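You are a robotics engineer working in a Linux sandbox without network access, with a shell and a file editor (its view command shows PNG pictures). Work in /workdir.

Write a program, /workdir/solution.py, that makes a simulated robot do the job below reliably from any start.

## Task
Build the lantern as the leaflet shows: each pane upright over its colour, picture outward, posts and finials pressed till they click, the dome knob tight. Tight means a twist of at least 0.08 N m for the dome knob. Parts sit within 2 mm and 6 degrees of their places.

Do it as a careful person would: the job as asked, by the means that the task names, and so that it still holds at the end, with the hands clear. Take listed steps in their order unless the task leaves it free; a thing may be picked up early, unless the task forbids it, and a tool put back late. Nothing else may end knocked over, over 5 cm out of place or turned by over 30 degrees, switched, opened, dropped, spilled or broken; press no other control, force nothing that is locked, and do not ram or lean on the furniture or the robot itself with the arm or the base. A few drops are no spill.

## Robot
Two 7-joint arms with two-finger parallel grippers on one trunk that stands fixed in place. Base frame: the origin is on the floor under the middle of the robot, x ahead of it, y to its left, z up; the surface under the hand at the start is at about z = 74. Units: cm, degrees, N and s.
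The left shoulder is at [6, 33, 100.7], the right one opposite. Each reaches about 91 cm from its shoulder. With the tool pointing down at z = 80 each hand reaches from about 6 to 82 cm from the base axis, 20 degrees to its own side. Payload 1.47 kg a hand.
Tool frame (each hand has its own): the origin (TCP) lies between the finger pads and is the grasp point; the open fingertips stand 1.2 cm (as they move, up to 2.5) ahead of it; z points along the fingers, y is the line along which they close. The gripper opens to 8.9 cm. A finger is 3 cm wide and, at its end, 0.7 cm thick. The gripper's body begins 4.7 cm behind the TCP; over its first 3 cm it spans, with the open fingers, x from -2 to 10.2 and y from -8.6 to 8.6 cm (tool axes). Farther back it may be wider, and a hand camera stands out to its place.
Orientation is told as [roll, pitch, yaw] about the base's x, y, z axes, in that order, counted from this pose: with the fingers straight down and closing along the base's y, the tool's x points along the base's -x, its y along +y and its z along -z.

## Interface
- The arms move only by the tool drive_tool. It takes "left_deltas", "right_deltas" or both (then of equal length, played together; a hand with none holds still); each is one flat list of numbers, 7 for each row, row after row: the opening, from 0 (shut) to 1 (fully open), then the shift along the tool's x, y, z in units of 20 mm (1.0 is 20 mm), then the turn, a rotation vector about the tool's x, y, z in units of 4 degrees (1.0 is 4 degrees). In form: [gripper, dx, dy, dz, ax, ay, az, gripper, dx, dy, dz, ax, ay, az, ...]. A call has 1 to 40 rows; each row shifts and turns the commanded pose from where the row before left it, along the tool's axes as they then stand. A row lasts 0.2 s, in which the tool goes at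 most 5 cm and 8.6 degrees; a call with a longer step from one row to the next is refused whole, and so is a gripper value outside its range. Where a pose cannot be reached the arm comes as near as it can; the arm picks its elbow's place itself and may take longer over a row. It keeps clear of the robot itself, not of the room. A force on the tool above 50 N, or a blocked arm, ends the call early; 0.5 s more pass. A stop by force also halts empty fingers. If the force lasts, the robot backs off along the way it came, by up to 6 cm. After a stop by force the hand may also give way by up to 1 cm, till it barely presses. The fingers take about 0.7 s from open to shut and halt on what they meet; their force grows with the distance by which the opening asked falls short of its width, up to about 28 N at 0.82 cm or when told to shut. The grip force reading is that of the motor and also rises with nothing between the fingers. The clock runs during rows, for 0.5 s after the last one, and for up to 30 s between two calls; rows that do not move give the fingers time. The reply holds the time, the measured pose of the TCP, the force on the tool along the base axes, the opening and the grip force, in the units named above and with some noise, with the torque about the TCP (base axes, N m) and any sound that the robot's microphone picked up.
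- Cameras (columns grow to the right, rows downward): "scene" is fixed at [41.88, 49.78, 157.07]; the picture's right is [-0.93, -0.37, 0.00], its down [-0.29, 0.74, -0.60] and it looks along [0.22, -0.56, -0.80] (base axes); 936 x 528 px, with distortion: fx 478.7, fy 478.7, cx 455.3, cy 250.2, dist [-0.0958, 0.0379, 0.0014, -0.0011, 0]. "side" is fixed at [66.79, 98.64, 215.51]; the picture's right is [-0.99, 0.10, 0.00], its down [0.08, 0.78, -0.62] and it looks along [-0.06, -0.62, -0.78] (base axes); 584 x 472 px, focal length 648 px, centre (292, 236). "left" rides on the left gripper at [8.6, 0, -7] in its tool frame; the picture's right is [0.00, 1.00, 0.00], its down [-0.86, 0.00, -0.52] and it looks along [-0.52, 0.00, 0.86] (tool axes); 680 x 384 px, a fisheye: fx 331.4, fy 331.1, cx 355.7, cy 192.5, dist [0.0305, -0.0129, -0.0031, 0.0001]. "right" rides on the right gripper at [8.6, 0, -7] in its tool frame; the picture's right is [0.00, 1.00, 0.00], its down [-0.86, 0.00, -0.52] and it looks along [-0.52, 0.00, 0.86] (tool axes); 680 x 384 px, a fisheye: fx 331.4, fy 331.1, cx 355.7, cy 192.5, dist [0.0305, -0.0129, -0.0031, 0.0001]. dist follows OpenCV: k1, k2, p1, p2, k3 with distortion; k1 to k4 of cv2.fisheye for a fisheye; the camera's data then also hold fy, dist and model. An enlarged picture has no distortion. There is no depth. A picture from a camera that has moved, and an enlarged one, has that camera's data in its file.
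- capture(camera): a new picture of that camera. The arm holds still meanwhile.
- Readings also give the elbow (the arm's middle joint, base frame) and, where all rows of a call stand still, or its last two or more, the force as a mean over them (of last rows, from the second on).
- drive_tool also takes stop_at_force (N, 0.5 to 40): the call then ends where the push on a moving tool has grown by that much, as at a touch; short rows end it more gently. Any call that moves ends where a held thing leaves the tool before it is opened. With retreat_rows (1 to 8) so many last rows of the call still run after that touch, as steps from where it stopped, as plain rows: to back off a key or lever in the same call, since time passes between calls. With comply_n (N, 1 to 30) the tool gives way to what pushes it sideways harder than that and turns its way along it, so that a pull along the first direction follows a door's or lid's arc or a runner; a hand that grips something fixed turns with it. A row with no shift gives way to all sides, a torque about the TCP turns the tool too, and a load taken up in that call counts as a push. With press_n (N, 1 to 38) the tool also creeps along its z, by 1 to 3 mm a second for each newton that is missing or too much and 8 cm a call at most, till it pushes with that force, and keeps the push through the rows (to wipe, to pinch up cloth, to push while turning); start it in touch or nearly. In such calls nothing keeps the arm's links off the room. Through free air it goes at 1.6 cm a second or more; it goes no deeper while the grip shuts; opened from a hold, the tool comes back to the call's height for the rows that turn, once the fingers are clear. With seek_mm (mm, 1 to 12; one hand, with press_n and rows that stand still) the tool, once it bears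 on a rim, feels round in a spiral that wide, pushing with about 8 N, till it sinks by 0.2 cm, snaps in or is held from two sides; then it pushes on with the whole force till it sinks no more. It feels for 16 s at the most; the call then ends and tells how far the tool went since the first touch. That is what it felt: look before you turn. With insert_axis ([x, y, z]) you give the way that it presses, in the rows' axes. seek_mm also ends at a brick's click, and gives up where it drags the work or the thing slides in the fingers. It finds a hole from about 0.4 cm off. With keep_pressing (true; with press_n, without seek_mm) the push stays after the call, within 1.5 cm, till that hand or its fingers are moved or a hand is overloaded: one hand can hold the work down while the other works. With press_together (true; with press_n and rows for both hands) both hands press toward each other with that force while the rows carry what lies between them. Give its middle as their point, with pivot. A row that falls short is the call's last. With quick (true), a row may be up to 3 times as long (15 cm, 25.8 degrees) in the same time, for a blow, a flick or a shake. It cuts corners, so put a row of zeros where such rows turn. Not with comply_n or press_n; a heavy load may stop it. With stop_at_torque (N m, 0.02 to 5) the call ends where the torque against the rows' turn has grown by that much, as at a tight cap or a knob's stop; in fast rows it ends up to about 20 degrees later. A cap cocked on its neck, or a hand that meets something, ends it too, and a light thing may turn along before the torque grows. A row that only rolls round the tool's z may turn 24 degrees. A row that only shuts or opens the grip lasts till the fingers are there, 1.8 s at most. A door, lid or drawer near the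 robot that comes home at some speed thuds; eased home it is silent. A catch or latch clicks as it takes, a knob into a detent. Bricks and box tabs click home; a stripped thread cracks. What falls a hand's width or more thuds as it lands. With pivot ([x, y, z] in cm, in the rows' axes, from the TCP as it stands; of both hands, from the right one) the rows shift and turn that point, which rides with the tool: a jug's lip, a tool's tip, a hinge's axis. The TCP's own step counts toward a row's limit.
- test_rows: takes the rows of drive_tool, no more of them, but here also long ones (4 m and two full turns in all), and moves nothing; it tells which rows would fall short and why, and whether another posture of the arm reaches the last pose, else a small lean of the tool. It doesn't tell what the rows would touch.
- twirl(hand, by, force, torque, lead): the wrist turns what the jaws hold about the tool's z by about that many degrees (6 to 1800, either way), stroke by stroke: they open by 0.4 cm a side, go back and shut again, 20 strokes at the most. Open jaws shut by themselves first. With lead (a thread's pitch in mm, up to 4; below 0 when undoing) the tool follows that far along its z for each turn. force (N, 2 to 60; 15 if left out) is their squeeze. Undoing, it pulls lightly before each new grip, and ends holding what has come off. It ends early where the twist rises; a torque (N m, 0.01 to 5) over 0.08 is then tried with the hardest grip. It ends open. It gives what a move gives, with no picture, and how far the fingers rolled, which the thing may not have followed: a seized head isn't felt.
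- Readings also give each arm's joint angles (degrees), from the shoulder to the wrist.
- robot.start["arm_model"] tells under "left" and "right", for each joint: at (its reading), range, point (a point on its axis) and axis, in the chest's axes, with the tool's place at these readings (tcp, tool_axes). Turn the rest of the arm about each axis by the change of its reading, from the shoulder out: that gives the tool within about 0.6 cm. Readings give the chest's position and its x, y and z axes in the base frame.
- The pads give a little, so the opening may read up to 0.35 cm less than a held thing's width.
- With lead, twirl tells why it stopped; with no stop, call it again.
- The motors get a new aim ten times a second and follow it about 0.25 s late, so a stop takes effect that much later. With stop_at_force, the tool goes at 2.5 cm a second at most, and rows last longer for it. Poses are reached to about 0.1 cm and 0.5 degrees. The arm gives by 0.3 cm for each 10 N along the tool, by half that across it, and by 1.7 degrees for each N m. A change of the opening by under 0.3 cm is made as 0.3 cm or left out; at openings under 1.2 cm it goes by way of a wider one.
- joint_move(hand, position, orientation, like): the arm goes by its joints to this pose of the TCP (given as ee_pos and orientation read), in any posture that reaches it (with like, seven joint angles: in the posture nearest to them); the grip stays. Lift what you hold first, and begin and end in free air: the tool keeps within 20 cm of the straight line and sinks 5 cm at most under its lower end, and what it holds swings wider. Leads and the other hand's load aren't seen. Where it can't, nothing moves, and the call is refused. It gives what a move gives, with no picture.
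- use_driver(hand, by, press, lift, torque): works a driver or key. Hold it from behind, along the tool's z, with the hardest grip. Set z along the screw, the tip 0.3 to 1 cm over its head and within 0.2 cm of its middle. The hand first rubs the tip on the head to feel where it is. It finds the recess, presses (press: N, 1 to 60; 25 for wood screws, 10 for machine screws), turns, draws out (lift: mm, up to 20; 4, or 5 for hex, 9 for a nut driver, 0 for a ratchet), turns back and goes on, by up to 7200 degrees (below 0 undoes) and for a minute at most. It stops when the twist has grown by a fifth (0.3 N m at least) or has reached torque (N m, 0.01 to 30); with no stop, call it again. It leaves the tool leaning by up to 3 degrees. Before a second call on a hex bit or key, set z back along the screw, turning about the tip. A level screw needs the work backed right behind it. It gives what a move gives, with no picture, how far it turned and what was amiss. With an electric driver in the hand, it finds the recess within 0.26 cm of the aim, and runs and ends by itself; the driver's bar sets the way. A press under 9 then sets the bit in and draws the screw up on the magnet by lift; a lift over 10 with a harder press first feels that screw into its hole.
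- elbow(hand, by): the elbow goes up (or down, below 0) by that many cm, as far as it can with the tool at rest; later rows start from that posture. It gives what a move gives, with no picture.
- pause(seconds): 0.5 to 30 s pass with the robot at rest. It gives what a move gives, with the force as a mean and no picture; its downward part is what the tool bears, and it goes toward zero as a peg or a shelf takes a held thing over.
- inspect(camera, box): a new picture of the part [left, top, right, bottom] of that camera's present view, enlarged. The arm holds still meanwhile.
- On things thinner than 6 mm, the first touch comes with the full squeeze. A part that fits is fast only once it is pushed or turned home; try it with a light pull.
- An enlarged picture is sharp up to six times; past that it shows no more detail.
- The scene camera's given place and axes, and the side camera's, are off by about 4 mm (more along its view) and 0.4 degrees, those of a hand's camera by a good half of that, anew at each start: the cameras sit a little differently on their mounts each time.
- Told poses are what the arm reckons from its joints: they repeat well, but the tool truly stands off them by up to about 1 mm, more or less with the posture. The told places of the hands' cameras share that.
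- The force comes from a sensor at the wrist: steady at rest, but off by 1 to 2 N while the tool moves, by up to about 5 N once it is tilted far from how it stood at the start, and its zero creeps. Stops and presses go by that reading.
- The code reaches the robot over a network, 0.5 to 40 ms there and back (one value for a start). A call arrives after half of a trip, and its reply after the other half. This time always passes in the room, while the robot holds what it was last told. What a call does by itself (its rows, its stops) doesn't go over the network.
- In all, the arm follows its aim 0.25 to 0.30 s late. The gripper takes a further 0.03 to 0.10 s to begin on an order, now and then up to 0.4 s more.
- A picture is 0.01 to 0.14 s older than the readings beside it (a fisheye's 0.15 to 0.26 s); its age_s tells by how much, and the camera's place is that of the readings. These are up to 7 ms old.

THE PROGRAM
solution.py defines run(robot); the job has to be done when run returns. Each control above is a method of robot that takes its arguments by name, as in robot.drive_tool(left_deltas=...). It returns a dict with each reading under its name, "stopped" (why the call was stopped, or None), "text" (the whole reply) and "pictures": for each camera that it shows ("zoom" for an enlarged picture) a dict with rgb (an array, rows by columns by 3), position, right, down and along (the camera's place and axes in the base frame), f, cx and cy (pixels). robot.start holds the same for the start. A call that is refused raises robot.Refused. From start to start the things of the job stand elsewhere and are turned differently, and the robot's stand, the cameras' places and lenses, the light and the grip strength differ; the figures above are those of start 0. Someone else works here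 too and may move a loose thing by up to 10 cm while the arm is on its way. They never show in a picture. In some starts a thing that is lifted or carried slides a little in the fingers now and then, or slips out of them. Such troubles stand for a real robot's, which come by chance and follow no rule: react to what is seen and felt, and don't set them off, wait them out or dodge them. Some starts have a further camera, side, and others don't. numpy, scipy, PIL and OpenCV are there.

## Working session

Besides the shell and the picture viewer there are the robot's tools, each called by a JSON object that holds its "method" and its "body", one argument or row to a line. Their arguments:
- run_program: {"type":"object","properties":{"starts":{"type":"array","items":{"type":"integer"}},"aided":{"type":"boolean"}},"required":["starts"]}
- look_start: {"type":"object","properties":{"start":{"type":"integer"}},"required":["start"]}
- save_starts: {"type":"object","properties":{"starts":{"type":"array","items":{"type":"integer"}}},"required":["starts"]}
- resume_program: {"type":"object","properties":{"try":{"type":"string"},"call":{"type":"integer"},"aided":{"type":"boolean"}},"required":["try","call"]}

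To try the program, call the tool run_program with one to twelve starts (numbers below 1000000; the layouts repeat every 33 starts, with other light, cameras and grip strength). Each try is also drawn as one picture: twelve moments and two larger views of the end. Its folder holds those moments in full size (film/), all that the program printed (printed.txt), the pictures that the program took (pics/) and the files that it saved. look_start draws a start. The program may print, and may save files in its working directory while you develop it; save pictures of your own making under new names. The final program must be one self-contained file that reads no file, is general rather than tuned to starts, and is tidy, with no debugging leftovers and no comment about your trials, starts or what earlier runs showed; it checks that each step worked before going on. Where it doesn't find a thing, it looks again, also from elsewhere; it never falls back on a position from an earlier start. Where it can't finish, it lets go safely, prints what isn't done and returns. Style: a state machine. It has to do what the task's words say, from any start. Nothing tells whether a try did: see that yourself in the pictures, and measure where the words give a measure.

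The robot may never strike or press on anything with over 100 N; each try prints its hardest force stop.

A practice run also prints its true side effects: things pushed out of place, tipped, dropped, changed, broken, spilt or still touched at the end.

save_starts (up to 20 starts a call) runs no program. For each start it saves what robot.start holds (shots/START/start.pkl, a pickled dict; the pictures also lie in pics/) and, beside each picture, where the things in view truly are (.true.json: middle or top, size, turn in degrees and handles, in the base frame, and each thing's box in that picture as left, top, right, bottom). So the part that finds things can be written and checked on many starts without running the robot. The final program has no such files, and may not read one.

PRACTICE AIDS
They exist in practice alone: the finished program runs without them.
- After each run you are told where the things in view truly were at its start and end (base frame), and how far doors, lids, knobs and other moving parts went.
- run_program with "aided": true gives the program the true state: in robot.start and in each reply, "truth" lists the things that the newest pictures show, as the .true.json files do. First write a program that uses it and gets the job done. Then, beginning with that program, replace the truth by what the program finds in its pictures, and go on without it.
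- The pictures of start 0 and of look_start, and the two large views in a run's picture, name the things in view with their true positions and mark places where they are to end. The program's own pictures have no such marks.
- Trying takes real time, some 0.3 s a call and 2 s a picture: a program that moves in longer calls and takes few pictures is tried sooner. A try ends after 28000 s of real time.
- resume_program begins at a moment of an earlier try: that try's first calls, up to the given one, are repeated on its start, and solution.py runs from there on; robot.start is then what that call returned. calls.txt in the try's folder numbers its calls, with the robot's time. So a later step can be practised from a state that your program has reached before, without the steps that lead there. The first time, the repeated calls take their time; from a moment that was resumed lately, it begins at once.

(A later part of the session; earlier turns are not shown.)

```bash
cd /workdir; cat dev/src/00_head.py; cat dev/plantest.py; cat dev/exp/resume.py dev/exp/trace.py
```

```text
"""Builds the festival lantern as its leaflet shows.

The job is a state machine (see Builder.run): survey the table, set the tea light, press in the
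posts, slide in the panes, put on the roof, press on the finials, screw on the knob, check, park.
Every part is found by fitting a model of it to pictures of the hand cameras, is looked at again
just before it is gripped, is measured in the fingers before it is joined, and is checked after.
Units are cm, degrees and N. A pose is a 4 x 4 matrix in the robot's base frame.
"""
import collections
import contextlib
import copy
import functools
import itertools
from dataclasses import dataclass
from enum import Enum, auto

import cv2
import numpy as np
from scipy.spatial.transform import Rotation

X, Y, Z = np.eye(3)
NO_BOXES = np.zeros((0, 4, 4))


class Trouble(Exception):
    """A step did not go as planned; the state machine looks again and retries."""


# ---------------------------------------------------------------------------------------------
# Geometry
# ---------------------------------------------------------------------------------------------

def unit(v):
    v = np.asarray(v, float)
    return v / (np.linalg.norm(v, axis=-1, keepdims=True) + 1e-12)


def norm(v):
    return float(np.linalg.norm(v))


def spin(vector):
    """Rotation matrix of a rotation vector in degrees."""
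    return cv2.Rodrigues(np.radians(np.asarray(vector, float)))[0]


def spin_of(matrix):
    """Rotation vector, in degrees, of a rotation matrix."""
    return Rotation.from_matrix(matrix).as_rotvec(degrees=True)


def angle(a, b):
    return float(np.degrees(np.arctan2(norm(np.cross(a, b)), np.dot(a, b))))


def arc(a, b):
    """Rotation vector of the shortest turn from direction a to direction b."""
    return unit(np.cross(a, b)) * angle(a, b)


def heading(v):
    return float(np.degrees(np.arctan2(v[1], v[0])))


def level(degrees):
    """The horizontal unit vector with this heading."""
    return np.array([np.cos(np.radians(degrees)), np.sin(np.radians(degrees)), 0.0])


def wrap(degrees, period=360.0):
    return (degrees + period / 2) % period - period / 2


def frame(rotation=np.eye(3), position=(0, 0, 0)):
    pose = np.eye(4)
    pose[:3, :3], pose[:3, 3] = rotation, position
    return pose


def axes(y, z):
    """Rotation with this z axis and with its y axis as near y as can be."""
    z = unit(z)
    x = unit(np.cross(y, z))
    return np.column_stack([x, np.cross(z, x), z])


def rigid(pose):
    """The pose without the rounding errors that would otherwise build up in it."""
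    return frame(axes(pose[:3, 1], pose[:3, 2]), pose[:3, 3])


def inv(pose):
    return frame(pose[:3, :3].T, -pose[:3, :3].T @ pose[:3, 3])


def apply(pose, points):
    return np.asarray(points, float) @ pose[:3, :3].T + pose[:3, 3]


def moved(pose, shift):
    return frame(pose[:3, :3], pose[:3, 3] + shift)


def backed(pose, distance):
    """The pose drawn back along its own z axis."""
    return moved(pose, -distance * pose[:3, 2])


def nudged(pose, change):
    """The pose shifted by change[:3] and turned by change[3:], both in its own axes."""
    return pose @ frame(spin(change[3:]), change[:3])


def flat(v):
    return np.array([v[0], v[1], 0.0])


def gap(a, b):
    """Horizontal distance between two poses."""
    return norm(a[:2, 3] - b[:2, 3])


def ramp(value, off, on):
    return np.clip((value - off) / (on - off), 0, 1)


def box(low, high):
    """A box is the matrix that takes the cube from -1 to 1 onto it; a pose times a box is a box."""
    low, high = np.array(low, float), np.array(high, float)
    return frame(np.diag(np.abs(high - low) / 2), (low + high) / 2)


def column(half_x, half_y, bottom, top):
    return box((-half_x, -half_y, bottom), (half_x, half_y, top))


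def grown(boxes, margin):
    sizes = np.linalg.norm(boxes[:, :3, :3], axis=1, keepdims=True)
    boxes = boxes.copy()
    boxes[:, :3, :3] *= np.maximum(sizes + margin, 0.01) / sizes
    return boxes


def swept(poses, boxes):
    """The boxes at each of the poses."""
    return (np.array(poses)[:, None] @ boxes).reshape(-1, 4, 4)


def heights(boxes):
    """The heights of the lowest and the highest corner of the boxes."""
    middles, halves = boxes[:, 2, 3], np.abs(boxes[:, 2, :3]).sum(1)
    return float((middles - halves).min()), float((middles + halves).max())


def clearance(first, second):
    """The least gap between two sets of boxes, by their separating axes, up to 3 cm."""
    a, b = first[:, :3], second[:, :3]
    between = a[:, None, :, 3] - b[None, :, :, 3]
    spans = np.abs(a[:, None, :, :3]).sum(-1) + np.abs(b[None, :, :, :3]).sum(-1)
    i, j = np.nonzero((np.abs(between) < spans + 3.0).all(-1))
    a, b = a[i, :, :3].swapaxes(1, 2), b[j, :, :3].swapaxes(1, 2)
    crossed = np.cross(a[:, :, None], b[:, None]).reshape(-1, 9, 3)
    directions = unit(np.concatenate([a, b, crossed + 1e-6 * a[:, :1]], 1))
    extents = np.abs(directions @ np.concatenate([a, b], 1).swapaxes(1, 2)).sum(-1)
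    gaps = np.abs(directions @ between[i, j][..., None])[..., 0] - extents
    return float(gaps.max(-1).min(initial=3.0))


def hidden(eye, points, boxes, inside=True):
    """Which of the points lie behind one of the boxes, or inside one."""
    into = np.linalg.inv(boxes)
    start = (into[:, :3, :3] @ eye + into[:, :3, 3])[:, None]
    way = (points - eye) @ into[:, :3, :3].swapaxes(1, 2) + 1e-9
    one, other = (-1 - start) / way, (1 - start) / way
    enter, leave = np.minimum(one, other).max(-1), np.maximum(one, other).min(-1)
    return ((enter < leave) & (enter > 0) & ((enter if inside else leave) < 1)).any(0)
"""offline: plan every step of every layout with true poses and a kinematic stand-in for the robot"""
import sys; sys.path.insert(0,'/workdir/dev')
from off import *
from truth import truth
import core
class Fake:
    class Refused(Exception): pass
    def __init__(s,n):
        s.start=pickle.load(open(f'/workdir/shots/{n}/start.pkl','rb')); s.r=dict(s.start); s.hands={}; s.tests=0; s.swings=0
    def capture(s,camera): return s.r
    def walk(s,kw):
        (k,rows),=[(k,v) for k,v in kw.items() if k.endswith('deltas')]
        h=s.hands[k[:-7]]; p=h.pose; q=h.joints; worst=0; ok=True
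        for r in np.reshape(rows,(-1,7)):
            goal=p@frame(spin(r[4:]*4),r[1:4]*2)
            for g in blend(p,goal,shift=8,turn=20):
                q2=h.chain.solve(g,q)
                if q2 is None: ok=False
                else: q=q2
                if abs(q[6])>195: ok=False
            p=goal
        return h,p,q,r[0],ok
    def drive_tool(s,**kw):
        h,p,q,o,ok=s.walk(kw)
        s.r=dict(s.r); n=h.name
        s.r[n+'_ee_pos']=p[:3,3]; s.r[n+'_orientation']=Rotation.from_matrix(p[:3,:3]@TOOL_DOWN).as_euler('xyz',degrees=True); s.r[n+'_joint angles']=q
        s.r[n+'_finger_gap']=o*8.9; s.r['stopped']=None
        return s.r
    def joint_move(s,hand,position,orientation,like):
        h=s.hands[hand]; p=frame(Rotation.from_euler('xyz',orientation,degrees=True).as_matrix()@TOOL_DOWN,position); q=h.chain.solve(p,np.array(like,float))
        s.r=dict(s.r); s.r[hand+'_ee_pos']=position; s.r[hand+'_orientation']=orientation; s.r[hand+'_joint angles']=q; s.swings+=1; return s.r
    def test_rows(s,**kw):
        s.tests+=1
        return {'text':'ok' if s.walk(kw)[-1] else 'fall short'}
def LEAF(n,b):
    for t in truth(n):
        if 'leaflet' in t['name']: return t['centre'][0]-8.9-b[0]
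    return 23 if n in (11,16,5,15,23,3,25,26,30) else 17
def setup(n):
    F=Fake(n); link=Link(F); B=Bench(); P=Pilot(link,B); F.hands={h.name:h for h in P.hands}
    T=truth(n); g=[t for t in T if t['name']=='green pane'][0]['centre']; b=np.array([round(g[0]+11.2),round(g[1]-16.3),74.8])
    B.base.pose=turned(0,b); B.mat.pose=turned(0,b+[-2.5,0,-0.8]); B.leaflet.pose=turned(0,b+[LEAF(n,b),0,-0.8])
    B.racks[0].pose=turned(0,b+[10,-21.5,0]); B.racks[1].pose=turned(0,b+[-11,21.5,0]); B.racks[2].pose=turned(0,b+[5,21.5,0])
    posts=iter(B.posts); fin=iter(B.finials); rng=np.random.default_rng(n)
    for t in T:
        c=np.array(t['centre']); nm=t['name']
        if nm=='grooved post': next(posts).pose=turned(0,(*c[:2],76.3))
        elif nm.endswith('pane'): B.panes[nm.split()[0]].pose=turned(180,(*c[:2],75.4))
        elif nm=='lantern roof': B.roof.pose=turned(t['yaw'],(*c[:2],74.8))
        elif nm in('corner finial','dome knob','battery tea light'):
            th={'d':B.knob,'b':B.tea_light}.get(nm[0]) or next(fin)
            R=spin(Z*(t['yaw']+rng.choice([0,90,180,270])))@spin(Y*t['tilt'])
            th.pose=frame(R,c-R@Z*t['size'][2]/2); B.tidy(th)
    return F,link,B,P,Planner(P,B),b
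def describe(job):
    t=job.part.pose@inv(job.grasp.hold); g=job.tool(0)
    return f"{job.aim.name[0]}:{job.part.shape.name[:4]}:{job.hand.name[0].upper()}[{angle(t[:3,2],-Z):.0f}°/{heading(t[:3,0]):.0f}>{angle(g[:3,2],-Z):.0f}°/{heading(g[:3,0]):.0f} c{job.grasp.cost:.1f}]"
TOPS=[]
def do(job,P,B,pl):
    h,part,giver=job.hand,job.part,P.holder
    if job.aim is Aim.PUSH:
        h.opening=0.0; P.follow(h,job.way); h.drive(blend(h.pose,part.pose@inv(job.grasp.hold))); h.drive(blend(h.pose,job.tool(0))); h.drive(blend(h.pose,backed(h.pose,6))); part.pose=job.goal; return
    if not h.part:
        h.opening=job.grasp.opening; P.follow(h,job.way); lift=pl.lift(part); grip=part.pose@inv(job.grasp.hold)
        h.drive(blend(h.pose,grip)); h.grip(job.grasp.width)
        h.part,h.hold,h.held_width=part,job.grasp.hold,job.grasp.width
        if giver: giver.let_go(giver.width+1.6,10)
        else: h.shift(Z*lift)
    low,high=job.heights
    f=P.follow; P.follow=lambda hand,way: (hand.part and TOPS.append(np.mean([heights(w@hand.load)[0]-74.8 for w in way])),f(hand,way))
    try: P.travel(h,job.tool(high),leeway(job.tool(low)))
    finally: P.follow=f
    if job.aim is Aim.OFFER: return
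    h.drive(blend(h.pose,job.tool(low))); h.let_go(job.grasp.opening,APPROACH); part.pose=job.goal
    if job.seat is not None: part.seat=job.seat
    elif part.shape.profile and not part.lies: part.pose=levelled(job.goal,74.8)
    B.tidy(part)
def build(part,P,B,pl,out,b,every=False):
    for k in range(5):
        for h in P.hands:
            if h.wound_up: P.park(h)
        t1=time.time(); j=pl.next_job(part,False); dt=time.time()-t1
        if not j: out.append('NONE:'+part.shape.name+str((part.middle-b).round(0))+f'{dt:.0f}s'); return False
        usual=j.aim is Aim.JOIN and j.grasp.cost<0.1 or j.aim is Aim.SET_DOWN and part.lies and j.grasp.cost<1.2 and angle(j.goal[:3,2],Z)<30
        if every or not usual or dt>4: out.append(describe(j)+(f'{dt:.0f}s' if dt>4 else ''))
        do(j,P,B,pl)
        if j.seat is not None: return True
    out.append('LOOP'); return False
if __name__=='__main__':
  for n in map(int,sys.argv[1:]):
    F,link,B,P,pl,b=setup(n); out=[]; t0=time.time(); TOPS.clear()
    try:
        for step in B.steps:
            if step is B.posts:
                me=type('X',(),dict(bench=B,planner=pl,failures=0,detours=collections.Counter()))
                for k in range(12):
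                    for small in Builder.candidates(me):
                        if small.shape is POST: j=None; break
                        t1=time.time(); j=pl.next_job(small,False); dt=time.time()-t1
                        out.append(f'{(small.middle-b)[:2].round(0).astype(int)}'+(f'>{"su" if j.goal[2,2]>.8 and small.lies else "mv"}{j.hand.name[0]}{(j.goal[:2,3]-b[:2]).round(0).astype(int)}' if j else 'NONE')+(f'{dt:.0f}s' if dt>3 else ''))
                        me.detours[small]+=1
                        if j: break
                    if not j: break
                    do(j,P,B,pl)
                out.append('||')
            for part in sorted(step,key=lambda p:norm(flat(p.middle))):
                if build(part,P,B,pl,out,b) and HANDLING[part.shape.name].fastened:
                    gs=list(top_grasps(KNOB,[0]) if part is B.knob else pressing_grasps(part.shape)); r=next(pl.grips(part,gs,0.25),None)
                    if r is None: out.append('NOFASTEN')
                    elif r[1].cost>0: out.append(f'press{r[1].cost*5:.0f}')
    except Trouble as e: out.append(f'TROUBLE {e} {part.shape.name}')
    print(n,b[:2],f'{time.time()-t0:.0f}s tests {F.tests} swings {F.swings} carries {len(TOPS)} h {np.mean(TOPS):.1f}',' '.join(out),flush=True)
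# practice only: takes the bench from an earlier trace; /tmp/resume holds: folder call until [failures]
_folder,_call,_until,*_rest=open('/tmp/resume').read().split(); _call=int(_call)
def _run(robot):
    if 'arm_model' not in robot.start: robot.start['arm_model']=pickle.load(open('/workdir/shots/0/start.pkl','rb'))['arm_model']
    d=pickle.load(open(f'/workdir/runs/{_folder}/keep/trace.pkl','rb')); snap=next((v['snap'] for v in d['views'] if v['snap']['call']>_call),d['last'])
    b=G.b=Builder(robot); B=b.bench; b.calibrated=True
    for t,(p,s) in zip((B.table,B.mat,*B.things),snap['things']): t.pose,t.seat=p,s
    for t,f in zip(B.things,snap['fast']): t.fast=f
    for h in b.pilot.hands: h.mount,h.gain=snap['hands'][h.name]['mount'],snap['hands'][h.name]['gain']
    goal=len(B.members)+int(_until); G.stop=lambda b,name: name in('choose','recover') and (len(B.members)>=goal and all(p.fast for p in B.members) or b.failures>=int((_rest or [4])[0]))
    b.failures=1; first=[1]; survey=b.survey
    b.survey=lambda: (first and first.pop() and b.recover(),survey())[1]
    b.run()
import pickle, os, time, sys, traceback
np.set_printoptions(precision=2,suppress=True,linewidth=200)
os.makedirs('keep',exist_ok=True)
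class G: b=None; state='init'; calls=0; views=[]; log=open('keep/log.txt','w'); t0=time.time(); stop=None; cpu=0
def log(*a):
    t=G.b.link.readings.get('t',0) if G.b else 0
    print(f'{G.calls:4d} {t:6.1f}',*a,file=G.log,flush=True)
def snapshot():
    b=G.b; B=b.bench; j=b.job
    return dict(things=[(t.pose,t.seat) for t in (B.table,B.mat,*B.things)],state=G.state,call=G.calls,
        hands={h.name:dict(pose=h.pose,width=h.width,mount=h.mount,gain=h.gain,hold=h.hold,joints=h.joints,parked=h.parked,opening=h.opening,part=B.things.index(h.part) if h.part else None) for h in b.pilot.hands},
        job=j and dict(hand=j.hand.name,part=B.things.index(j.part),grasp=vars(j.grasp),goal=j.goal,seat=j.seat),fast=[t.fast for t in B.things],truth=b.link.readings.get('truth'))
def wrapm(cls,name,after):
    f=getattr(cls,name) if cls else globals()[name]
    def g(*a,**k):
        t=time.time(); r=f(*a,**k); after(r,time.time()-t,*a,**k); return r
    if cls: setattr(cls,name,g)
    else: globals()[name]=g
def _view(r,dt,v,pic,hand):
    G.views.append(dict(data={k:x for k,x in G.pic.items() if k!='rgb'},focal=pic['f'],hand=hand.name,snap=snapshot())); log(f'   view {len(G.views)-1} {hand.name} f={pic["f"]:.0f}')
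wrapm(View,'__init__',_view)
def _call(r,dt,link,name,**k):
    G.calls+=1
    if name in('capture','inspect'): G.pic=r['pictures']['zoom' if name=='inspect' else k['camera']]
    if r.get('heard'): log('   HEARD',r['heard'])
    if r.get('stopped'): log('   stopped',name,str(r['stopped'])[:150])
    if name=='test_rows' and 'fall short' in r['text']: log('   test:',r['text'][:230])
    if name=='twirl': log('   twirl',r.get('fingers rolled'),r.get(k['hand']+'_ee_pos'),r.get(k['hand']+'_force'),r.get(k['hand']+'_finger_gap'))
wrapm(Link,'call',_call)
_refine=refine
def refine(things,views,blockers,pivot,sigma,*a,**k):
    before=things[0].pose; s=_refine(things,views,blockers,pivot,sigma,*a,**k)
    if sys._getframe(1).f_code.co_name!='best_fit':
        e=inv(pivot)@things[0].pose@inv(before)@pivot
        log(f'   fit {things[0].shape.name} x{len(views)} support {s:.2f}',e[:3,3],spin_of(e[:3,:3]).round(1))
    return s
_drive=Hand.drive
def drive(h,poses,*a,**k):
    r=_drive(h,poses,*a,**k)
    if len(poses) and not r and not k.get('press_n') and norm(h.pose[:3,3]-poses[-1][:3,3])>0.3 and norm(h.force)<6: log('   short',h.name,poses[-1][:3,3]-h.pose[:3,3],h.joints.round(0),h.force.round(1),h.link.readings['text'][:160].replace('\n',' '))
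    if k.get('press_n'): log('   pressed',h.pose[:3,3]-poses[0][:3,3],'of',poses[-1][:3,3]-poses[0][:3,3],h.force.round(1))
    return r
Hand.drive=drive
_feel=Hand.feel_down
def feel(h,depth,limit,**k):
    z=h.pose[2,3]; p=h.pose[:2,3]; c=G.calls; r=_feel(h,depth,limit,**k); log(f'   feel {depth:.2f} left {r:.2f} z {h.pose[2,3]:.2f} force',h.force.round(1),'aside',h.pose[:2,3]-p,'calls',G.calls-c); return r
Hand.feel_down=feel
wrapm(Hand,'grip',lambda r,dt,h,o: log(f'   grip {o:.2f} -> {h.width:.2f}',h.force.round(1)))
wrapm(Pilot,'fly',lambda r,dt,p,h,g,*a: log(f'   fly {h.name} {r} {dt:.0f}s',g[:3,3].round(1),f'lean {angle(g[:3,2],-Z):.0f} cam {heading(g[:3,0]):.0f}',h.joints.round(0),f'slack {h.chain.slack(g):.1f}'))
wrapm(Bench,'find_again',lambda r,dt,B,t,v: log(f'   found {t.shape.name}',t.middle,f'tilt {t.tilt:.0f} heading {heading(t.pose[:3,2]):.0f} {dt:.1f}s'))
def _survey(r,dt,B,v):
    log('   survey missing',[t.shape.name for t in r],f'{dt:.0f}s')
    log('     '+' | '.join(f'{t.shape.name[:6]} {t.middle.round(1).tolist()} t{t.tilt:.0f} h{heading(t.pose[:3,2 if t.lies else 0]):.0f}' for t in [B.mat]+B.known() if t.seat is None or t is B.base))
    G.views[-1]['after']=snapshot()
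wrapm(Bench,'survey',_survey)
wrapm(Pilot,'follow',lambda r,dt,p,h,w: log(f'   follow {h.name} {len(w)} rows top {max(x[2,3] for x in w):.0f}',w[-1][:3,3].round(1),h.joints.round(0)))
wrapm(Hand,'swing',lambda r,dt,h,q: log('   SWING',h.name,h.joints.round(0),h.pose[:3,3].round(1)))
for _n in ('joining','standing_up','offering','moving','pushing'):
    wrapm(Planner,_n,lambda r,dt,p,t,_n=_n,**k: (r or dt>1) and log(f'   plan {_n} {t.shape.name} {bool(r)} {dt:.0f}s'))
_bf=best_fit
def best_fit(thing,starts,views,blockers):
    s=_bf(thing,starts,views,blockers)
    if G.b and G.b.failures: log(f'     guess {thing.shape.name} n{len(starts)} {s:.2f}',thing.middle.round(1),f't{thing.tilt:.0f}')
    return s
def _wrap_state(name):
    f=getattr(Builder,name)
    def g(b):
        G.b=b; G.state=name; j=b.job
        log(name.upper(),f'[{time.time()-G.t0:.0f}s]',*((j.part.shape.name,j.hand.name,j.aim.name,j.goal[:3,3].round(1),f'cost {j.grasp.cost:.1f} lean {angle(j.grasp.hold[2,:3],-Z):.0f} w {j.grasp.width}') if name in('pick','push') else ()))
        if G.stop and G.stop(b,name): return State.DONE
        try: return f(b)
        except Trouble as e: log('!! TROUBLE',e); save(); raise
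    setattr(Builder,name,g)
for s in State:
    if s is not State.DONE: _wrap_state(s.name.lower())
def save(): pickle.dump(dict(views=G.views,last=snapshot()),open('keep/trace.pkl','wb'))
_run=run
def run(robot):
    try: _run(robot)
    except Exception: log(traceback.format_exc()); raise
    finally: save(); print(f'[{G.calls} calls, {len(G.views)} views, {time.time()-G.t0:.0f}s real, t={G.b.link.readings["t"]:.0f}]')
```

```bash
cd /workdir; sed -n 1,221p dev/src/30_shapes.py | head -150; sed -n 1,130p dev/src/50_bench.py
```

```text
# ---------------------------------------------------------------------------------------------
# Models of the things. Each has its origin in the middle of its underside, and z up.
# ---------------------------------------------------------------------------------------------

@dataclass
class Look:
    """The tints that a part shows to the side that it is facing or, without that, to every side.
    Probes are (tint, weight, points); a weight below 0 asks for the tint's absence. A look with a
    colour is only that of the pane of this colour."""

    probes: list
    facing: np.ndarray = None
    colour: str = None


@dataclass(eq=False)
class Shape:
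    """What a kind of thing looks like and how much room it takes. A part also has a width at which
    it is gripped, and looks by which it is found wherever it has fallen."""

    name: str
    boxes: list
    edges: list = ()
    width: float = 0.0
    looks: list = ()
    profile: list = None

    def __post_init__(self):
        self.boxes = np.array(self.boxes)
        self.middle = self.boxes[0][:3, 3]


@dataclass(eq=False)
class Thing:
    """A thing in the room. A part that is built in has its seat, which is its pose on the base,
    and is fast unless it has yet to be pressed or screwed home."""

    shape: Shape
    pose: np.ndarray = None
    seat: np.ndarray = None
    fast: bool = True
    colour: str = None

    @property
    def boxes(self):
        return self.pose @ self.shape.boxes

    @property
    def middle(self):
        return apply(self.pose, self.shape.middle)

    @property
    def corners(self):
        cube = np.array(list(itertools.product((-1, 1), repeat=3)))
        return np.concatenate([apply(one, cube) for one in self.boxes])

    @property
    def tilt(self):
        return angle(self.pose[:3, 2], Z)

    @property
    def fallen(self):
        return self.tilt > 10

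    @property
    def lies(self):
        return self.tilt > 45


def edge_samples(starts, ends, one, other, centre):
    """Points along edges, each with the normals of the edge's two faces and the way inward."""
    samples, lists = [], (np.reshape(values, (-1, 3)) for values in (starts, ends, one, other))
    for start, end, first, second in zip(*lists):
        length = norm(end - start)
        count = 1 if length < 0.28 else max(4, int(np.sqrt(length) * 7))
        for share in (np.arange(count) + 0.75) / (count + 0.5):
            point = start + share * (end - start)
            samples.append([point, first, second, centre - point])
    return np.array(samples)


def loft(tint, rings):
    """The edges of a body that is spanned by rings of corners, the lowest ring first."""
    rings = np.array(rings, float)
    after = np.roll(rings, -1, 1)
    sides = after - rings
    faces = unit(np.cross(sides[:-1] + sides[1:], rings[1:] - rings[:-1]))
    cap = np.broadcast_to(Z, rings[:1].shape)
    layers = np.concatenate([-cap, faces, cap])
    return tint, edge_samples([*rings, *rings[:-1]], [*after, *rings[1:]], [*layers[:-1], *faces],
                              [*layers[1:], *np.roll(faces, 1, 1)], rings.mean((0, 1)))


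def rectangle(half_x, half_y, z=0.0):
    return np.array([(-half_x, -half_y, z), (half_x, -half_y, z),
                     (half_x, half_y, z), (-half_x, half_y, z)])


def circle(radius, z=0.0, sides=48):
    return np.array([radius * level(360 * k / sides) + z * Z for k in range(sides)])


def solid(tint, *rings):
    """The looks of a part that has this tint on rings, each given by its height and radius."""
    return [Look([(tint, 1, np.concatenate([circle(radius, z, 8) for z, radius in rings]))])]


def block(tint, half_x, half_y, bottom, top):
    return loft(tint, [rectangle(half_x, half_y, bottom), rectangle(half_x, half_y, top)])


def revolved(tint, profile):
    return loft(tint, [circle(radius, z) for z, radius in profile])


def marking(tint, corners, place):
    """The outline of a patch of colour in the plane z = 0 of the place."""
    starts = apply(place, corners + 0.01 * Z)
    ends, normal = np.roll(starts, -1, 0), place[:3, 2]
    outward = 1e-3 * unit(np.cross(ends - starts, normal))
    return tint, edge_samples(starts, ends, outward + normal, outward - normal, starts.mean(0))


def turned(degrees, position=(0, 0, 0)):
    return frame(spin(Z * degrees), position)


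SIDES = {"blue": 0, "green": 90, "red": 180, "yellow": 270}
QUARTERS = [turned(degrees) for degrees in SIDES.values()]
CORNER = 4.7
MAT_THICKNESS = 0.8

MAT = Shape("mat", [column(16.6, 34.1, 0.0, MAT_THICKNESS)],
            [marking("mat", rectangle(16.0, 33.5), turned(0, Z * MAT_THICKNESS))])
TABLE = Shape("table", [column(90.0, 120.0, -5.0, 0.0)])
LANTERN = Shape("lantern", [column(6.3, 6.3, 0.0, 15.5)])
LEAFLET = Shape("leaflet", [frame(spin(Y * 15)) @ box((-0.5, -23, 0), (14, 23, 32))])
POST_RACK = Shape("post rack", [column(2.4, 10.4, 0.0, 1.5)], [block("wood", 2.4, 10.4, 0.0, 1.5)])
PANE_RACK = Shape("pane rack", [column(2.6, 10.8, 0.0, 0.6), box((0.3, -10.8, 0), (1.4, 10.8, 2.2)),
                                box((-1.4, -10.8, 0), (-0.3, 10.8, 2.2))],
                  [block("wood", 2.6, 10.8, 0.0, 0.6)])

BASE = Shape("base", [column(6.2, 6.2, 0.0, 2.0)],
             [marking(tint, rectangle(0.456, 3.5), turned(side) @ turned(0, (5.5, 0, 2.0)))
              for tint, side in SIDES.items()])

TEA_LIGHT_PROFILE = [(0.0, 1.9), (2.05, 1.9)]
TEA_LIGHT = Shape("tea light", [column(1.9, 1.9, 0.0, 2.05), column(0.5, 0.5, 2.05, 3.7)],


# ---------------------------------------------------------------------------------------------
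# What is known of the things on the table
# ---------------------------------------------------------------------------------------------

TABLE_HEIGHT = 74.0
GOOD_FIT = 0.3  # the share of an outline that has to lie on edges of the pictures
FAINT_FIT = 0.22  # that share for a part in the shade of the fingers
FAIR_FIT = 0.42  # that share for a thing whose place is open
SURE_FIT = 0.6  # the share at which a search need not go on


def boxes_of(things):
    return np.concatenate([NO_BOXES, *(thing.boxes for thing in things)])


def levelled(pose, height):
    """The pose set upright at this height."""
    return frame(spin(arc(pose[:3, 2], Z)) @ pose[:3, :3], (*pose[:2, 3], height))


def settled(pose):
    """The nearest rotation that has one side flat on the ground."""
    rotation = pose[:3, :3]
    up = max((*rotation.T, *-rotation.T), key=lambda axis: axis[2])
    return spin(arc(up, Z)) @ rotation


def resting(shape, rotation, spot):
    """The pose in which a part with this rotation touches the ground, its middle over the spot."""
    if shape.profile:
        up, aside = rotation[2, 2], norm(rotation[2, :2])
        lowest = min(z * up - radius * aside for z, radius in shape.profile)
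    else:
        lowest = heights(frame(rotation) @ shape.boxes)[0]
    return frame(rotation, spot - Z * lowest - flat(rotation @ shape.middle))


def is_at(part, pose, shift, turn):
    """Whether the part is within so many cm and degrees of the pose."""
    error = inv(pose) @ part.pose
    twist = angle(error[:3, 2], Z) if part.shape.profile else norm(spin_of(error[:3, :3]))
    return twist < turn and norm(part.middle - apply(pose, part.shape.middle)) < shift


class Bench:
    """The things on the table. A thing whose place is not known has no pose."""

    def __init__(self):
        self.table = Thing(TABLE, turned(0, Z * TABLE_HEIGHT))
        self.mat, self.leaflet = Thing(MAT), Thing(LEAFLET)
        self.base, self.roof = Thing(BASE, seat=np.eye(4)), Thing(ROOF)
        self.tea_light, self.knob = Thing(TEA_LIGHT), Thing(KNOB)
        self.posts = [Thing(POST) for _ in range(4)]
        self.finials = [Thing(FINIAL) for _ in range(4)]
        self.panes = {colour: Thing(PANE, colour=colour) for colour in PANE_HUES}
        self.racks = [Thing(POST_RACK), Thing(PANE_RACK), Thing(PANE_RACK)]
        panes = list(self.panes.values())
        self.steps = [[self.tea_light], self.posts, panes[:2], panes[2:], [self.roof], self.finials,
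                      [self.knob]]
        self.things = [self.base, self.roof, *self.posts, self.leaflet, *self.racks, *panes,
                       self.tea_light, self.knob, *self.finials]

    @property
    def mat_top(self):
        return self.table.pose[2, 3] + MAT_THICKNESS

    @property
    def supports(self):
        """The boxes of the table and the mat."""
        return boxes_of(thing for thing in (self.table, self.mat) if thing.pose is not None)

    @property
    def host(self):
        """The part of the lantern that the next parts go onto."""
        return self.base if self.roof.seat is None else self.roof

    @property
    def members(self):
        return [thing for thing in self.things if thing.seat is not None]

    @property
    def step(self):
        """The parts that are left of the leaflet's next step."""
        left = ([part for part in step if part.seat is None] for step in self.steps)
        return next(filter(None, left), [])

    @property
    def finished(self):
        """The room that the finished lantern will take."""
        return Thing(LANTERN, self.base.pose)

    def known(self, *without):
        return [thing for thing in self.things if thing.pose is not None and thing not in without]

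    def blockers(self, *without):
        """The boxes of what may hide a thing from a camera."""
        return boxes_of(self.known(self.leaflet, *without))

    def is_hidden(self, part, tool):
        """Whether other things hide the part from the camera of a tool at this pose."""
        eye, points = apply(tool, LENS[:3, 3]), (part.corners + part.middle) / 2
        return hidden(eye, points, self.blockers(part)).mean() > 0.8

    def scene(self, part):
        """The corners of the part and of what it goes onto."""
        return np.concatenate([self.host.corners, part.corners])

    def ceiling(self, things):
        """A height that none of the things comes up to but the leaflet, wherever they stand."""
        if self.mat.pose is None:
            return TABLE_HEIGHT + 30
        tops = [heights(thing.boxes)[1] for thing in things if thing is not self.leaflet]
        return max(self.mat_top + 11.5, *tops)

    def set_height(self, mat_top):
        rise = Z * (mat_top - self.mat_top)
        self.table.pose, self.mat.pose = moved(self.table.pose, rise), moved(self.mat.pose, rise)

    def ground(self, points):
        """The height of the mat or the table under the points."""
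        on_mat = (np.abs(apply(np.linalg.inv(self.mat.boxes[0]), points)[..., :2]) < 1).all(-1)
        return self.table.pose[2, 3] + MAT_THICKNESS * on_mat

    def seat_pose(self, seat):
        return self.host.pose @ inv(self.host.seat) @ seat

    def free_seats(self, part):
        """For each place that the part may go to, the farthest first, its seats there."""
```

```bash
cd /workdir; tail -45 runs/035_start633/keep/log.txt | cut -c1-200; tail -3 runs/035_start633/calls.txt | cut -c1-200
```

```text
1300 2301.9    follow right 22 rows top 114 [ 43.7 -33.7 113.7] [-54. -31.  25. 119.  41.  90.  88.]
1300 2301.9    fly right True 4s [ 43.7 -33.7 113.7] lean 28 cam -121 [-54. -31.  25. 119.  41.  90.  88.] slack 22.6
1303 2313.4    follow left 45 rows top 114 [ 35.4  -1.2 112.2] [  53.   -9.   -0.  102.   -6.   81. -126.]
1303 2313.4    fly left True 10s [ 35.4  -1.2 112.2] lean 8 cam 180 [  53.   -9.   -0.  102.   -6.   81. -126.] slack 14.9
1304 2313.4    view 190 left f=331
1306 2316.6    follow left 9 rows top 112 [ 31.4  14.8 104.2] [  51.  -39.   -8.  140.  -11.   73. -134.]
1306 2316.6    fly left True 3s [ 31.4  14.8 104.2] lean 8 cam 180 [  51.  -39.   -8.  140.  -11.   73. -134.] slack 30.6
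1307 2316.6    view 191 left f=331
1309 2319.8    follow left 9 rows top 112 [ 35.4  28.8 112.2] [  45.  -45.  -21.  127.  -19.   89. -152.]
1309 2319.8    fly left True 3s [ 35.4  28.8 112.2] lean 8 cam 180 [  45.  -45.  -21.  127.  -19.   89. -152.] slack 25.3
1310 2319.8    view 192 left f=331
1312 2327.0    follow left 29 rows top 112 [ 51.2  20.8 109.2] [ -1. -27.  17. 136.  -3.  36.  19.]
1312 2327.0    fly left True 8s [ 51.2  20.8 109.2] lean 36 cam -0 [ -1. -27.  17. 136.  -3.  36.  19.] slack 28.8
1313 2327.0    view 193 left f=331
1313 2327.0      guess mat n1 0.85 [61.5  1.  74.3] t0
1313 2327.0    fit roof x7 support 0.23 [ 0.02 -0.54  0.03] [ 0.4  0.1 -1.4]
1313 2327.0      guess roof n1 0.64 [64.4  1.  87.1] t0
1313 2327.0    fit post rack x7 support 0.55 [ 0.09 -0.02 -0.01] [ 0.1 -0.2  0.4]
1313 2327.0    fit post rack x7 support 0.56 [ 0.08 -0.02 -0.03] [ 0.2 -0.5  0.4]
1313 2327.0    fit pane rack x7 support 0.79 [-0.03 -0.07 -0.02] [-0.   0.5  0.1]
1313 2327.0    fit pane rack x7 support 0.79 [-0.02 -0.07 -0.03] [-0.1  1.5  0.1]
1313 2327.0    fit pane rack x7 support 0.78 [-0.03 -0.05  0.02] [-0.1  0.2 -0.1]
1313 2327.0    fit pane rack x7 support 0.78 [-0.04 -0.06  0.06] [-0.2  0.5 -0.2]
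1313 2327.0    survey missing [] 2s
1313 2327.0      mat [61.5, 1.0, 74.3] t0 h0 | base [64.4, 1.0, 75.7] t0 h-37 | leafle [95.4, 0.6, 87.6] t0 h6 | post r [74.3, -20.6, 75.4] t1 h1 | pane r [53.0, 22.5, 75.3] t2 h0 | pane r [69.5, 22.6
1313 2327.0 CHOOSE [2813s]
1313 2327.0 CHECK [2813s]
1315 2335.7    follow left 25 rows top 109 [57.3 -3.1 98.4] [ 18.  28.  31.  83. -36.  71. -92.]
1315 2335.7    fly left True 6s [57.3 -3.1 98.4] lean 20 cam -150 [ 18.  28.  31.  83. -36.  71. -92.] slack 9.1
1316 2335.7    view 194 left f=598
1316 2335.7    fit roof x1 support 0.84 [ 0.08 -0.04 -0.07] [-0.  -0.4  0.2]
1316 2335.7    fit roof x1 support 0.85 [ 0.01 -0.   -0.01] [-0.  -0.1  0. ]
1316 2335.7    fit roof x1 support 0.84 [ 0.   -0.   -0.07] [-0.  -0.4  0. ]
1316 2335.7    fit finial x1 support 0.47 [0.06 0.07 0.  ] [0.  0.9 0. ]
1316 2335.7    fit roof x1 support 0.84 [ 0.    0.   -0.07] [-0.  -0.4  0. ]
1316 2335.7    fit finial x1 support 0.70 [ 0.02 -0.03  0.  ] [-1.5 -0.   0. ]
1316 2335.7    fit roof x1 support 0.84 [-0.   -0.   -0.07] [-0.  -0.4 -0. ]
1316 2335.7    fit finial x1 support 0.71 [ 0.05 -0.03  0.05] [ 0.4 -0.4 -0. ]
1316 2335.7    fit roof x1 support 0.84 [ 0.   -0.   -0.07] [-0.  -0.4 -0. ]
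1316 2335.7    fit finial x1 support 0.77 [0.05 0.02 0.07] [-0.   0.2 -0. ]
1316 2335.7    fit roof x1 support 0.84 [ 0.   -0.   -0.07] [-0.  -0.4 -0. ]
1316 2335.7    fit dome knob x1 support 0.75 [-0.06 -0.03 -0.06] [-2.3  3.9  0.4]
1316 2335.7 FINISH [2820s]
1319 2346.5    follow left 41 rows top 114 [ 44.   35.7 113.7] [-27. -25.   5. 118.  29.  84.  95.]
1319 2346.5    fly left True 9s [ 44.   35.7 113.7] lean 28 cam 121 [-27. -25.   5. 118.  29.  84.  95.] slack 21.8
1317 2336.5 s test_rows
1318 2345.0 s drive_tool
1319 2346.5 s drive_tool
```

```bash
cd /workdir; sed -n 150,221p dev/src/30_shapes.py; sed -n 130,260p dev/src/50_bench.py
```

```text
TEA_LIGHT = Shape("tea light", [column(1.9, 1.9, 0.0, 2.05), column(0.5, 0.5, 2.05, 3.7)],
                  [revolved("pale", TEA_LIGHT_PROFILE)], 3.75,
                  solid("pale", (0.2, 1.7), (1.85, 1.7), (2.8, 0.2)), TEA_LIGHT_PROFILE)


def post_edges():
    """The outline of a post, without the ends of its grooves, and that of its tenon."""
    rings = [rectangle(half, half, z) for z, half in ((0, 0.8), (9.85, 0.8), (10, 0.72))]
    _, body = loft("gold", rings)
    _, tenon = block("wood", 0.55, 0.55, -0.9, 0.0)
    return [("gold", body[np.abs(body[:, 0, :2]).min(1) > 0.3]),
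            ("wood", tenon[tenon[:, 0, 2] < -0.1])]


POST = Shape("post", [column(0.8, 0.8, 0.0, 10.0), column(0.55, 0.55, -0.9, 0.0)], post_edges(),
             1.6, solid("gold", (0.3, 0.6), (2.5, 0.6), (7.5, 0.6), (9.7, 0.6)))


def pane_edges():
    """The outline of a pane, those of its four narrow faces, and that of its picture's field."""
    end = frame(np.column_stack([X, -Z, Y]), (0, 4.25, 4.95))
    field = np.array([(2.97, 1.05, 0), (2.97, 6.4, 0), (2.3, 7.45, 0), (0.85, 8.3, 0), (0, 9.1, 0)])
    return [block(None, 0.15, 4.25, 0.0, 9.9),
            marking("pale", np.concatenate([field, field[-2::-1] * (-1, 1, 1)]),
                    frame(np.column_stack([Y, Z, X]), X * 0.15)),
            *(marking("pale", rectangle(0.15, half), flip @ place) for flip in FLIPS[::2]
              for half, place in ((4.25, turned(0, Z * 9.9)), (4.95, end)))]


def pane_ring(inset):
    """Points that are so far inside the outline of a pane."""
    return along_sides(np.roll(rectangle(4.25 - inset, 4.95 - inset), 1, 1) + Z * 4.95, 6)


# A pane's picture faces along x. Its border has the pane's colour, the field within is cream.
FLIPS = [frame(spin(axis * 180), Z * 4.95) @ turned(0, -Z * 4.95) for axis in (0 * X, Z, X, Y)]
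PANE_BORDER = [(0.15, side * y, z) for side in (-1, 1)
               for y, z in ((3.9, 3.5), (3.9, 6.5), (2.7, 8.4), (2.2, 8.7), (3.4, 9.0))]
PANE_FIELD = [(0.15, side * y, z) for side in (-1, 1)
              for y, z in ((2.5, 1.5), (2.0, 1.4), (2.2, 6.6))]
PANE_TINTS = {"green": "green", "blue": "blue", "red": "red", "yellow": "gold"}
PANE = Shape("pane", [column(0.15, 4.25, 0.0, 9.9)], pane_edges(), 0.3,
             [*(Look([(tint, 0.7, pane_ring(0.45)), ("pale", 0.3, PANE_FIELD),
                      (tint, -0.4, pane_ring(-0.7))], X, colour)
                for colour, tint in PANE_TINTS.items()),
              Look([("pale", 0.7, pane_ring(0.5)), ("pale", 0.3, pane_ring(2.5)),
                    ("pale", -0.7, pane_ring(-0.7))], -X)])
PANE_HUES = {"green": (-0.5, 0.85, -0.35), "blue": (-0.65, -0.1, 0.75), "red": (0.8, -0.45, -0.35),
             "yellow": (0.5, 0.3, -0.8)}

ROOF = Shape("roof", [column(6.2, 6.2, 0.8, 1.4), column(3.7, 3.7, 0.0, 0.8),
                      column(3.0, 3.0, 1.4, 3.0), column(1.7, 1.7, 3.0, 4.6),
                      column(0.3, 0.3, 4.6, 5.6),
                      *(quarter @ turned(0, (CORNER, CORNER, 0)) @ column(0.25, 0.25, 1.4, 2.2)
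                        for quarter in QUARTERS)],
             [block("red", 6.2, 6.2, 0.8, 1.4),
              *(marking("yellow", circle(0.25, sides=8), quarter @ turned(0, (4.66, y, 1.4)))
                for quarter in QUARTERS for y in (-1.82, 1.82))], 3.4,
             [Look([("red", 0.75, along_sides(rectangle(5.7, 5.7, 1.1), 6)),
                    ("red", 0.25, circle(1.3, 4.2, 8))])])

FINIAL_PROFILE = [(0.0, 0.78), (0.1, 0.85), (0.55, 0.85), (1.0, 0.85), (1.2, 0.9), (1.45, 0.84),
                  (1.7, 0.72), (1.95, 0.57), (2.22, 0.36), (2.45, 0.19), (2.68, 0.11), (2.8, 0.08)]
FINIAL = Shape("finial", [column(0.85, 0.85, 0.0, 1.9), column(0.4, 0.4, 1.9, 2.8)],
               [revolved("gold", FINIAL_PROFILE)], 1.75,
               solid("gold", (0.15, 0.7), (1.3, 0.7), (2.3, 0.1)), FINIAL_PROFILE)

KNOB_PROFILE = [(0.0, 1.3), (0.1, 1.37), (1.5, 1.37), (1.75, 1.4), (2.05, 1.3), (2.5, 1.0),
                (2.9, 0.7), (3.25, 0.3), (3.6, 0.17), (3.8, 0.1)]
KNOB = Shape("dome knob", [column(1.37, 1.37, 0.0, 2.6), column(0.7, 0.7, 2.6, 3.8)],
             [revolved("gold", KNOB_PROFILE)], 2.8,
             solid("gold", (0.15, 1.2), (1.8, 1.2), (3.1, 0.2)), KNOB_PROFILE)
        """For each place that the part may go to, the farthest first, its seats there."""
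        corners = [apply(quarter, (CORNER, CORNER, 0)) for quarter in QUARTERS]
        corners.sort(key=lambda corner: -apply(self.base.pose, corner) @ (1, 0.1, 0))
        if part in self.posts:
            places, turns = [corner + Z * 2.0 for corner in corners], SIDES.values()
        elif part in self.finials:
            places, turns = [corner + Z * 12.6 for corner in corners], ANY_TURN
        elif part is self.roof:
            places, turns = [Z * 11.2], SIDES.values()
        elif part in (self.tea_light, self.knob):
            places, turns = [Z * (15.8 if part is self.knob else 1.0)], ANY_TURN
        else:
            side = SIDES[part.colour]
            places, turns = [CORNER * level(side) + Z * 2.0], [side]
        return [[turned(turn, place) for turn in turns] for place in places
                if all(norm(member.seat[:3, 3] - place) > 0.5 for member in self.members)]

    def free_spots(self, part):
        """Places on the mat with room around them, also beside the finished lantern. Each has a
        cost, which is low near the lantern's front and high near the mat's edge."""
        obstacles = np.concatenate([boxes_of(self.known(part)), grown(self.finished.boxes, 3.4)])
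        room, spots = column(1.4, 1.4, 0.0, 3.0)[None], []
        for x, y in itertools.product(np.arange(-13, 14, 2), np.arange(-30, 31, 2.5)):
            spot = apply(self.mat.pose, (x, y, MAT_THICKNESS))
            if clearance(turned(0, spot) @ room, obstacles) > 1.9:
                spots.append((0.06 * norm(flat(spot - self.base.middle + 12 * X))
                              + 0.3 * max(abs(x) - 8, abs(y) - 24, 0), spot))
        return spots

    def slots(self, pane):
        """Poses in the racks at which the pane would not meet another one."""
        others = boxes_of(other for other in self.known(pane) if other.shape is PANE)
        poses = [rack.pose @ turned(turn, (0, y, 0.6)) for rack in self.racks[1:]
                 if rack.pose is not None for y in np.linspace(-5.4, 5.4, 10) for turn in (0, 180)]
        return [pose for pose in poses if clearance(grown(pose @ PANE.boxes, 0.6), others) > 0]

    def is_racked(self, part):
        racks = boxes_of(rack for rack in self.racks if rack.pose is not None)
        return not part.fallen and clearance(part.boxes, racks) < 0.3

    def is_on_lantern(self, part):
        above = bool(part.middle[2] > self.host.middle[2])
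        return part.seat is not None or above and clearance(part.boxes, self.host.boxes) < 0.3

    def move_lantern(self, host_pose):
        self.host.pose = host_pose
        for member in self.members:
            member.pose = self.seat_pose(member.seat)

    def fit_lantern(self, views, enough=GOOD_FIT):
        """Corrects the lantern's pose by views of it. Tells whether they show it there."""
        host = self.host
        before = host.pose
        self.move_lantern(levelled(before, self.mat_top + host.seat[2, 3]))
        posts = [post for post in self.posts if post.seat is not None]
        guides = [host, *posts] if host is self.base else [host]
        sigma = (0.3, 0.3, 0.15, 0.4, 0.4, 1.5)
        found = refine(guides, views, self.blockers(*guides), host.pose, sigma) > enough
        self.move_lantern(host.pose if found else before)
        return found

    def align(self, own, other):
        """Finds the lantern in one view and moves the other to agree. Gives those that show it."""
        if not self.fit_lantern([own]):
            if not self.fit_lantern([other], FAIR_FIT):
                raise Trouble("the lantern is not where it was")
            return [other]
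        host = self.host.pose
        if not self.fit_lantern([other]):
            return [own]
        other.tool = host @ inv(self.host.pose) @ other.tool
        self.move_lantern(host)
        return [own, other]

    def fit_loose(self, thing, views, enough=FAIR_FIT):
        """Corrects a loose thing's pose by views of it. Tells whether it is still in its place."""
        before, pivot, fits = thing.pose, turned(0, thing.middle), []
        lean = 2.5 if thing.fallen or thing.shape in (PANE, TEA_LIGHT) else 0.7
        for share in (0.5, 1.0):
            thing.pose = before
            sigma = share * np.array((0.35, 0.35, 0.05, lean, lean, 6))
            support = refine([thing], views, self.blockers(thing), pivot, sigma)
            fits.append((support - 0.06 * (share - 0.5), thing.pose))
        support, thing.pose = max(fits, key=lambda fit: fit[0])
        self.tidy(thing)
        return (support > enough and is_at(thing, before, 1.0, 20)
                and angle(thing.pose[:3, 0], before[:3, 0]) < 20)

    def fit_held(self, hand, views):
        """Finds how the part sits in the hand's fingers."""
        part, fits = hand.part, []
        pivot = backed(hand.pose, 1.0 - fingertip(hand.width))
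        for slide in (1.0, 3.0, 6.0):
            part.pose = hand.pose @ hand.hold
            sigma = (0.3 * slide, 0.12, 0.4 * slide, 0.7, 3.0 * slide, 0.7)
            support = refine([part], views, self.blockers(part), pivot, sigma)
            fits.append((support - 0.02 * slide, part.pose))
        support, part.pose = max(fits, key=lambda fit: fit[0])
        if support < FAINT_FIT:
            raise Trouble(f"the {part.shape.name} is not to be made out in the fingers")
        if part.shape is PANE:
            read_picture(part, views, self.blockers(part))
        hand.hold = inv(hand.pose) @ part.pose

    def sits(self, part, seat, height, view):
        """Whether the view shows the part so high over this seat."""
        self.fit_lantern([view])
        expected = moved(self.seat_pose(seat), Z * height)
        seen = Thing(part.shape, expected)
        support = refine([seen], [view], self.blockers(part), frame(expected[:3, :3], seen.middle),
                         (0.15, 0.15, 0.15, 1.5, 1.5, 1.5))
        return support > GOOD_FIT and is_at(seen, expected, 0.35, 5)

    def tidy(self, thing):
        """Sets a thing flat on the ground if it nearly is. A round thing that lies gets its x axis
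        turned down, one that stands gets it turned ahead."""
        shape, axis = thing.shape, thing.pose[:3, 2]
        if shape.profile:
            rotation = axes(np.cross(Z, axis), axis) if thing.lies else spin(arc(Z, axis))
            thing.pose = frame(rotation, thing.pose[:3, 3])
        if shape.looks and not (shape.profile and thing.lies):
            for height in (self.table.pose[2, 3], self.mat_top):
                pose = resting(shape, settled(thing.pose), flat(thing.middle) + Z * height)
                if is_at(thing, pose, 0.4, 8 if shape.profile else 2.5):
                    thing.pose = pose

    def is_possible(self, part):
        """Whether a loose part can be where it seems to be: on something, and not in another."""
        if not part.shape.looks or part.seat is not None:
            return True
        others = self.known(part)
```

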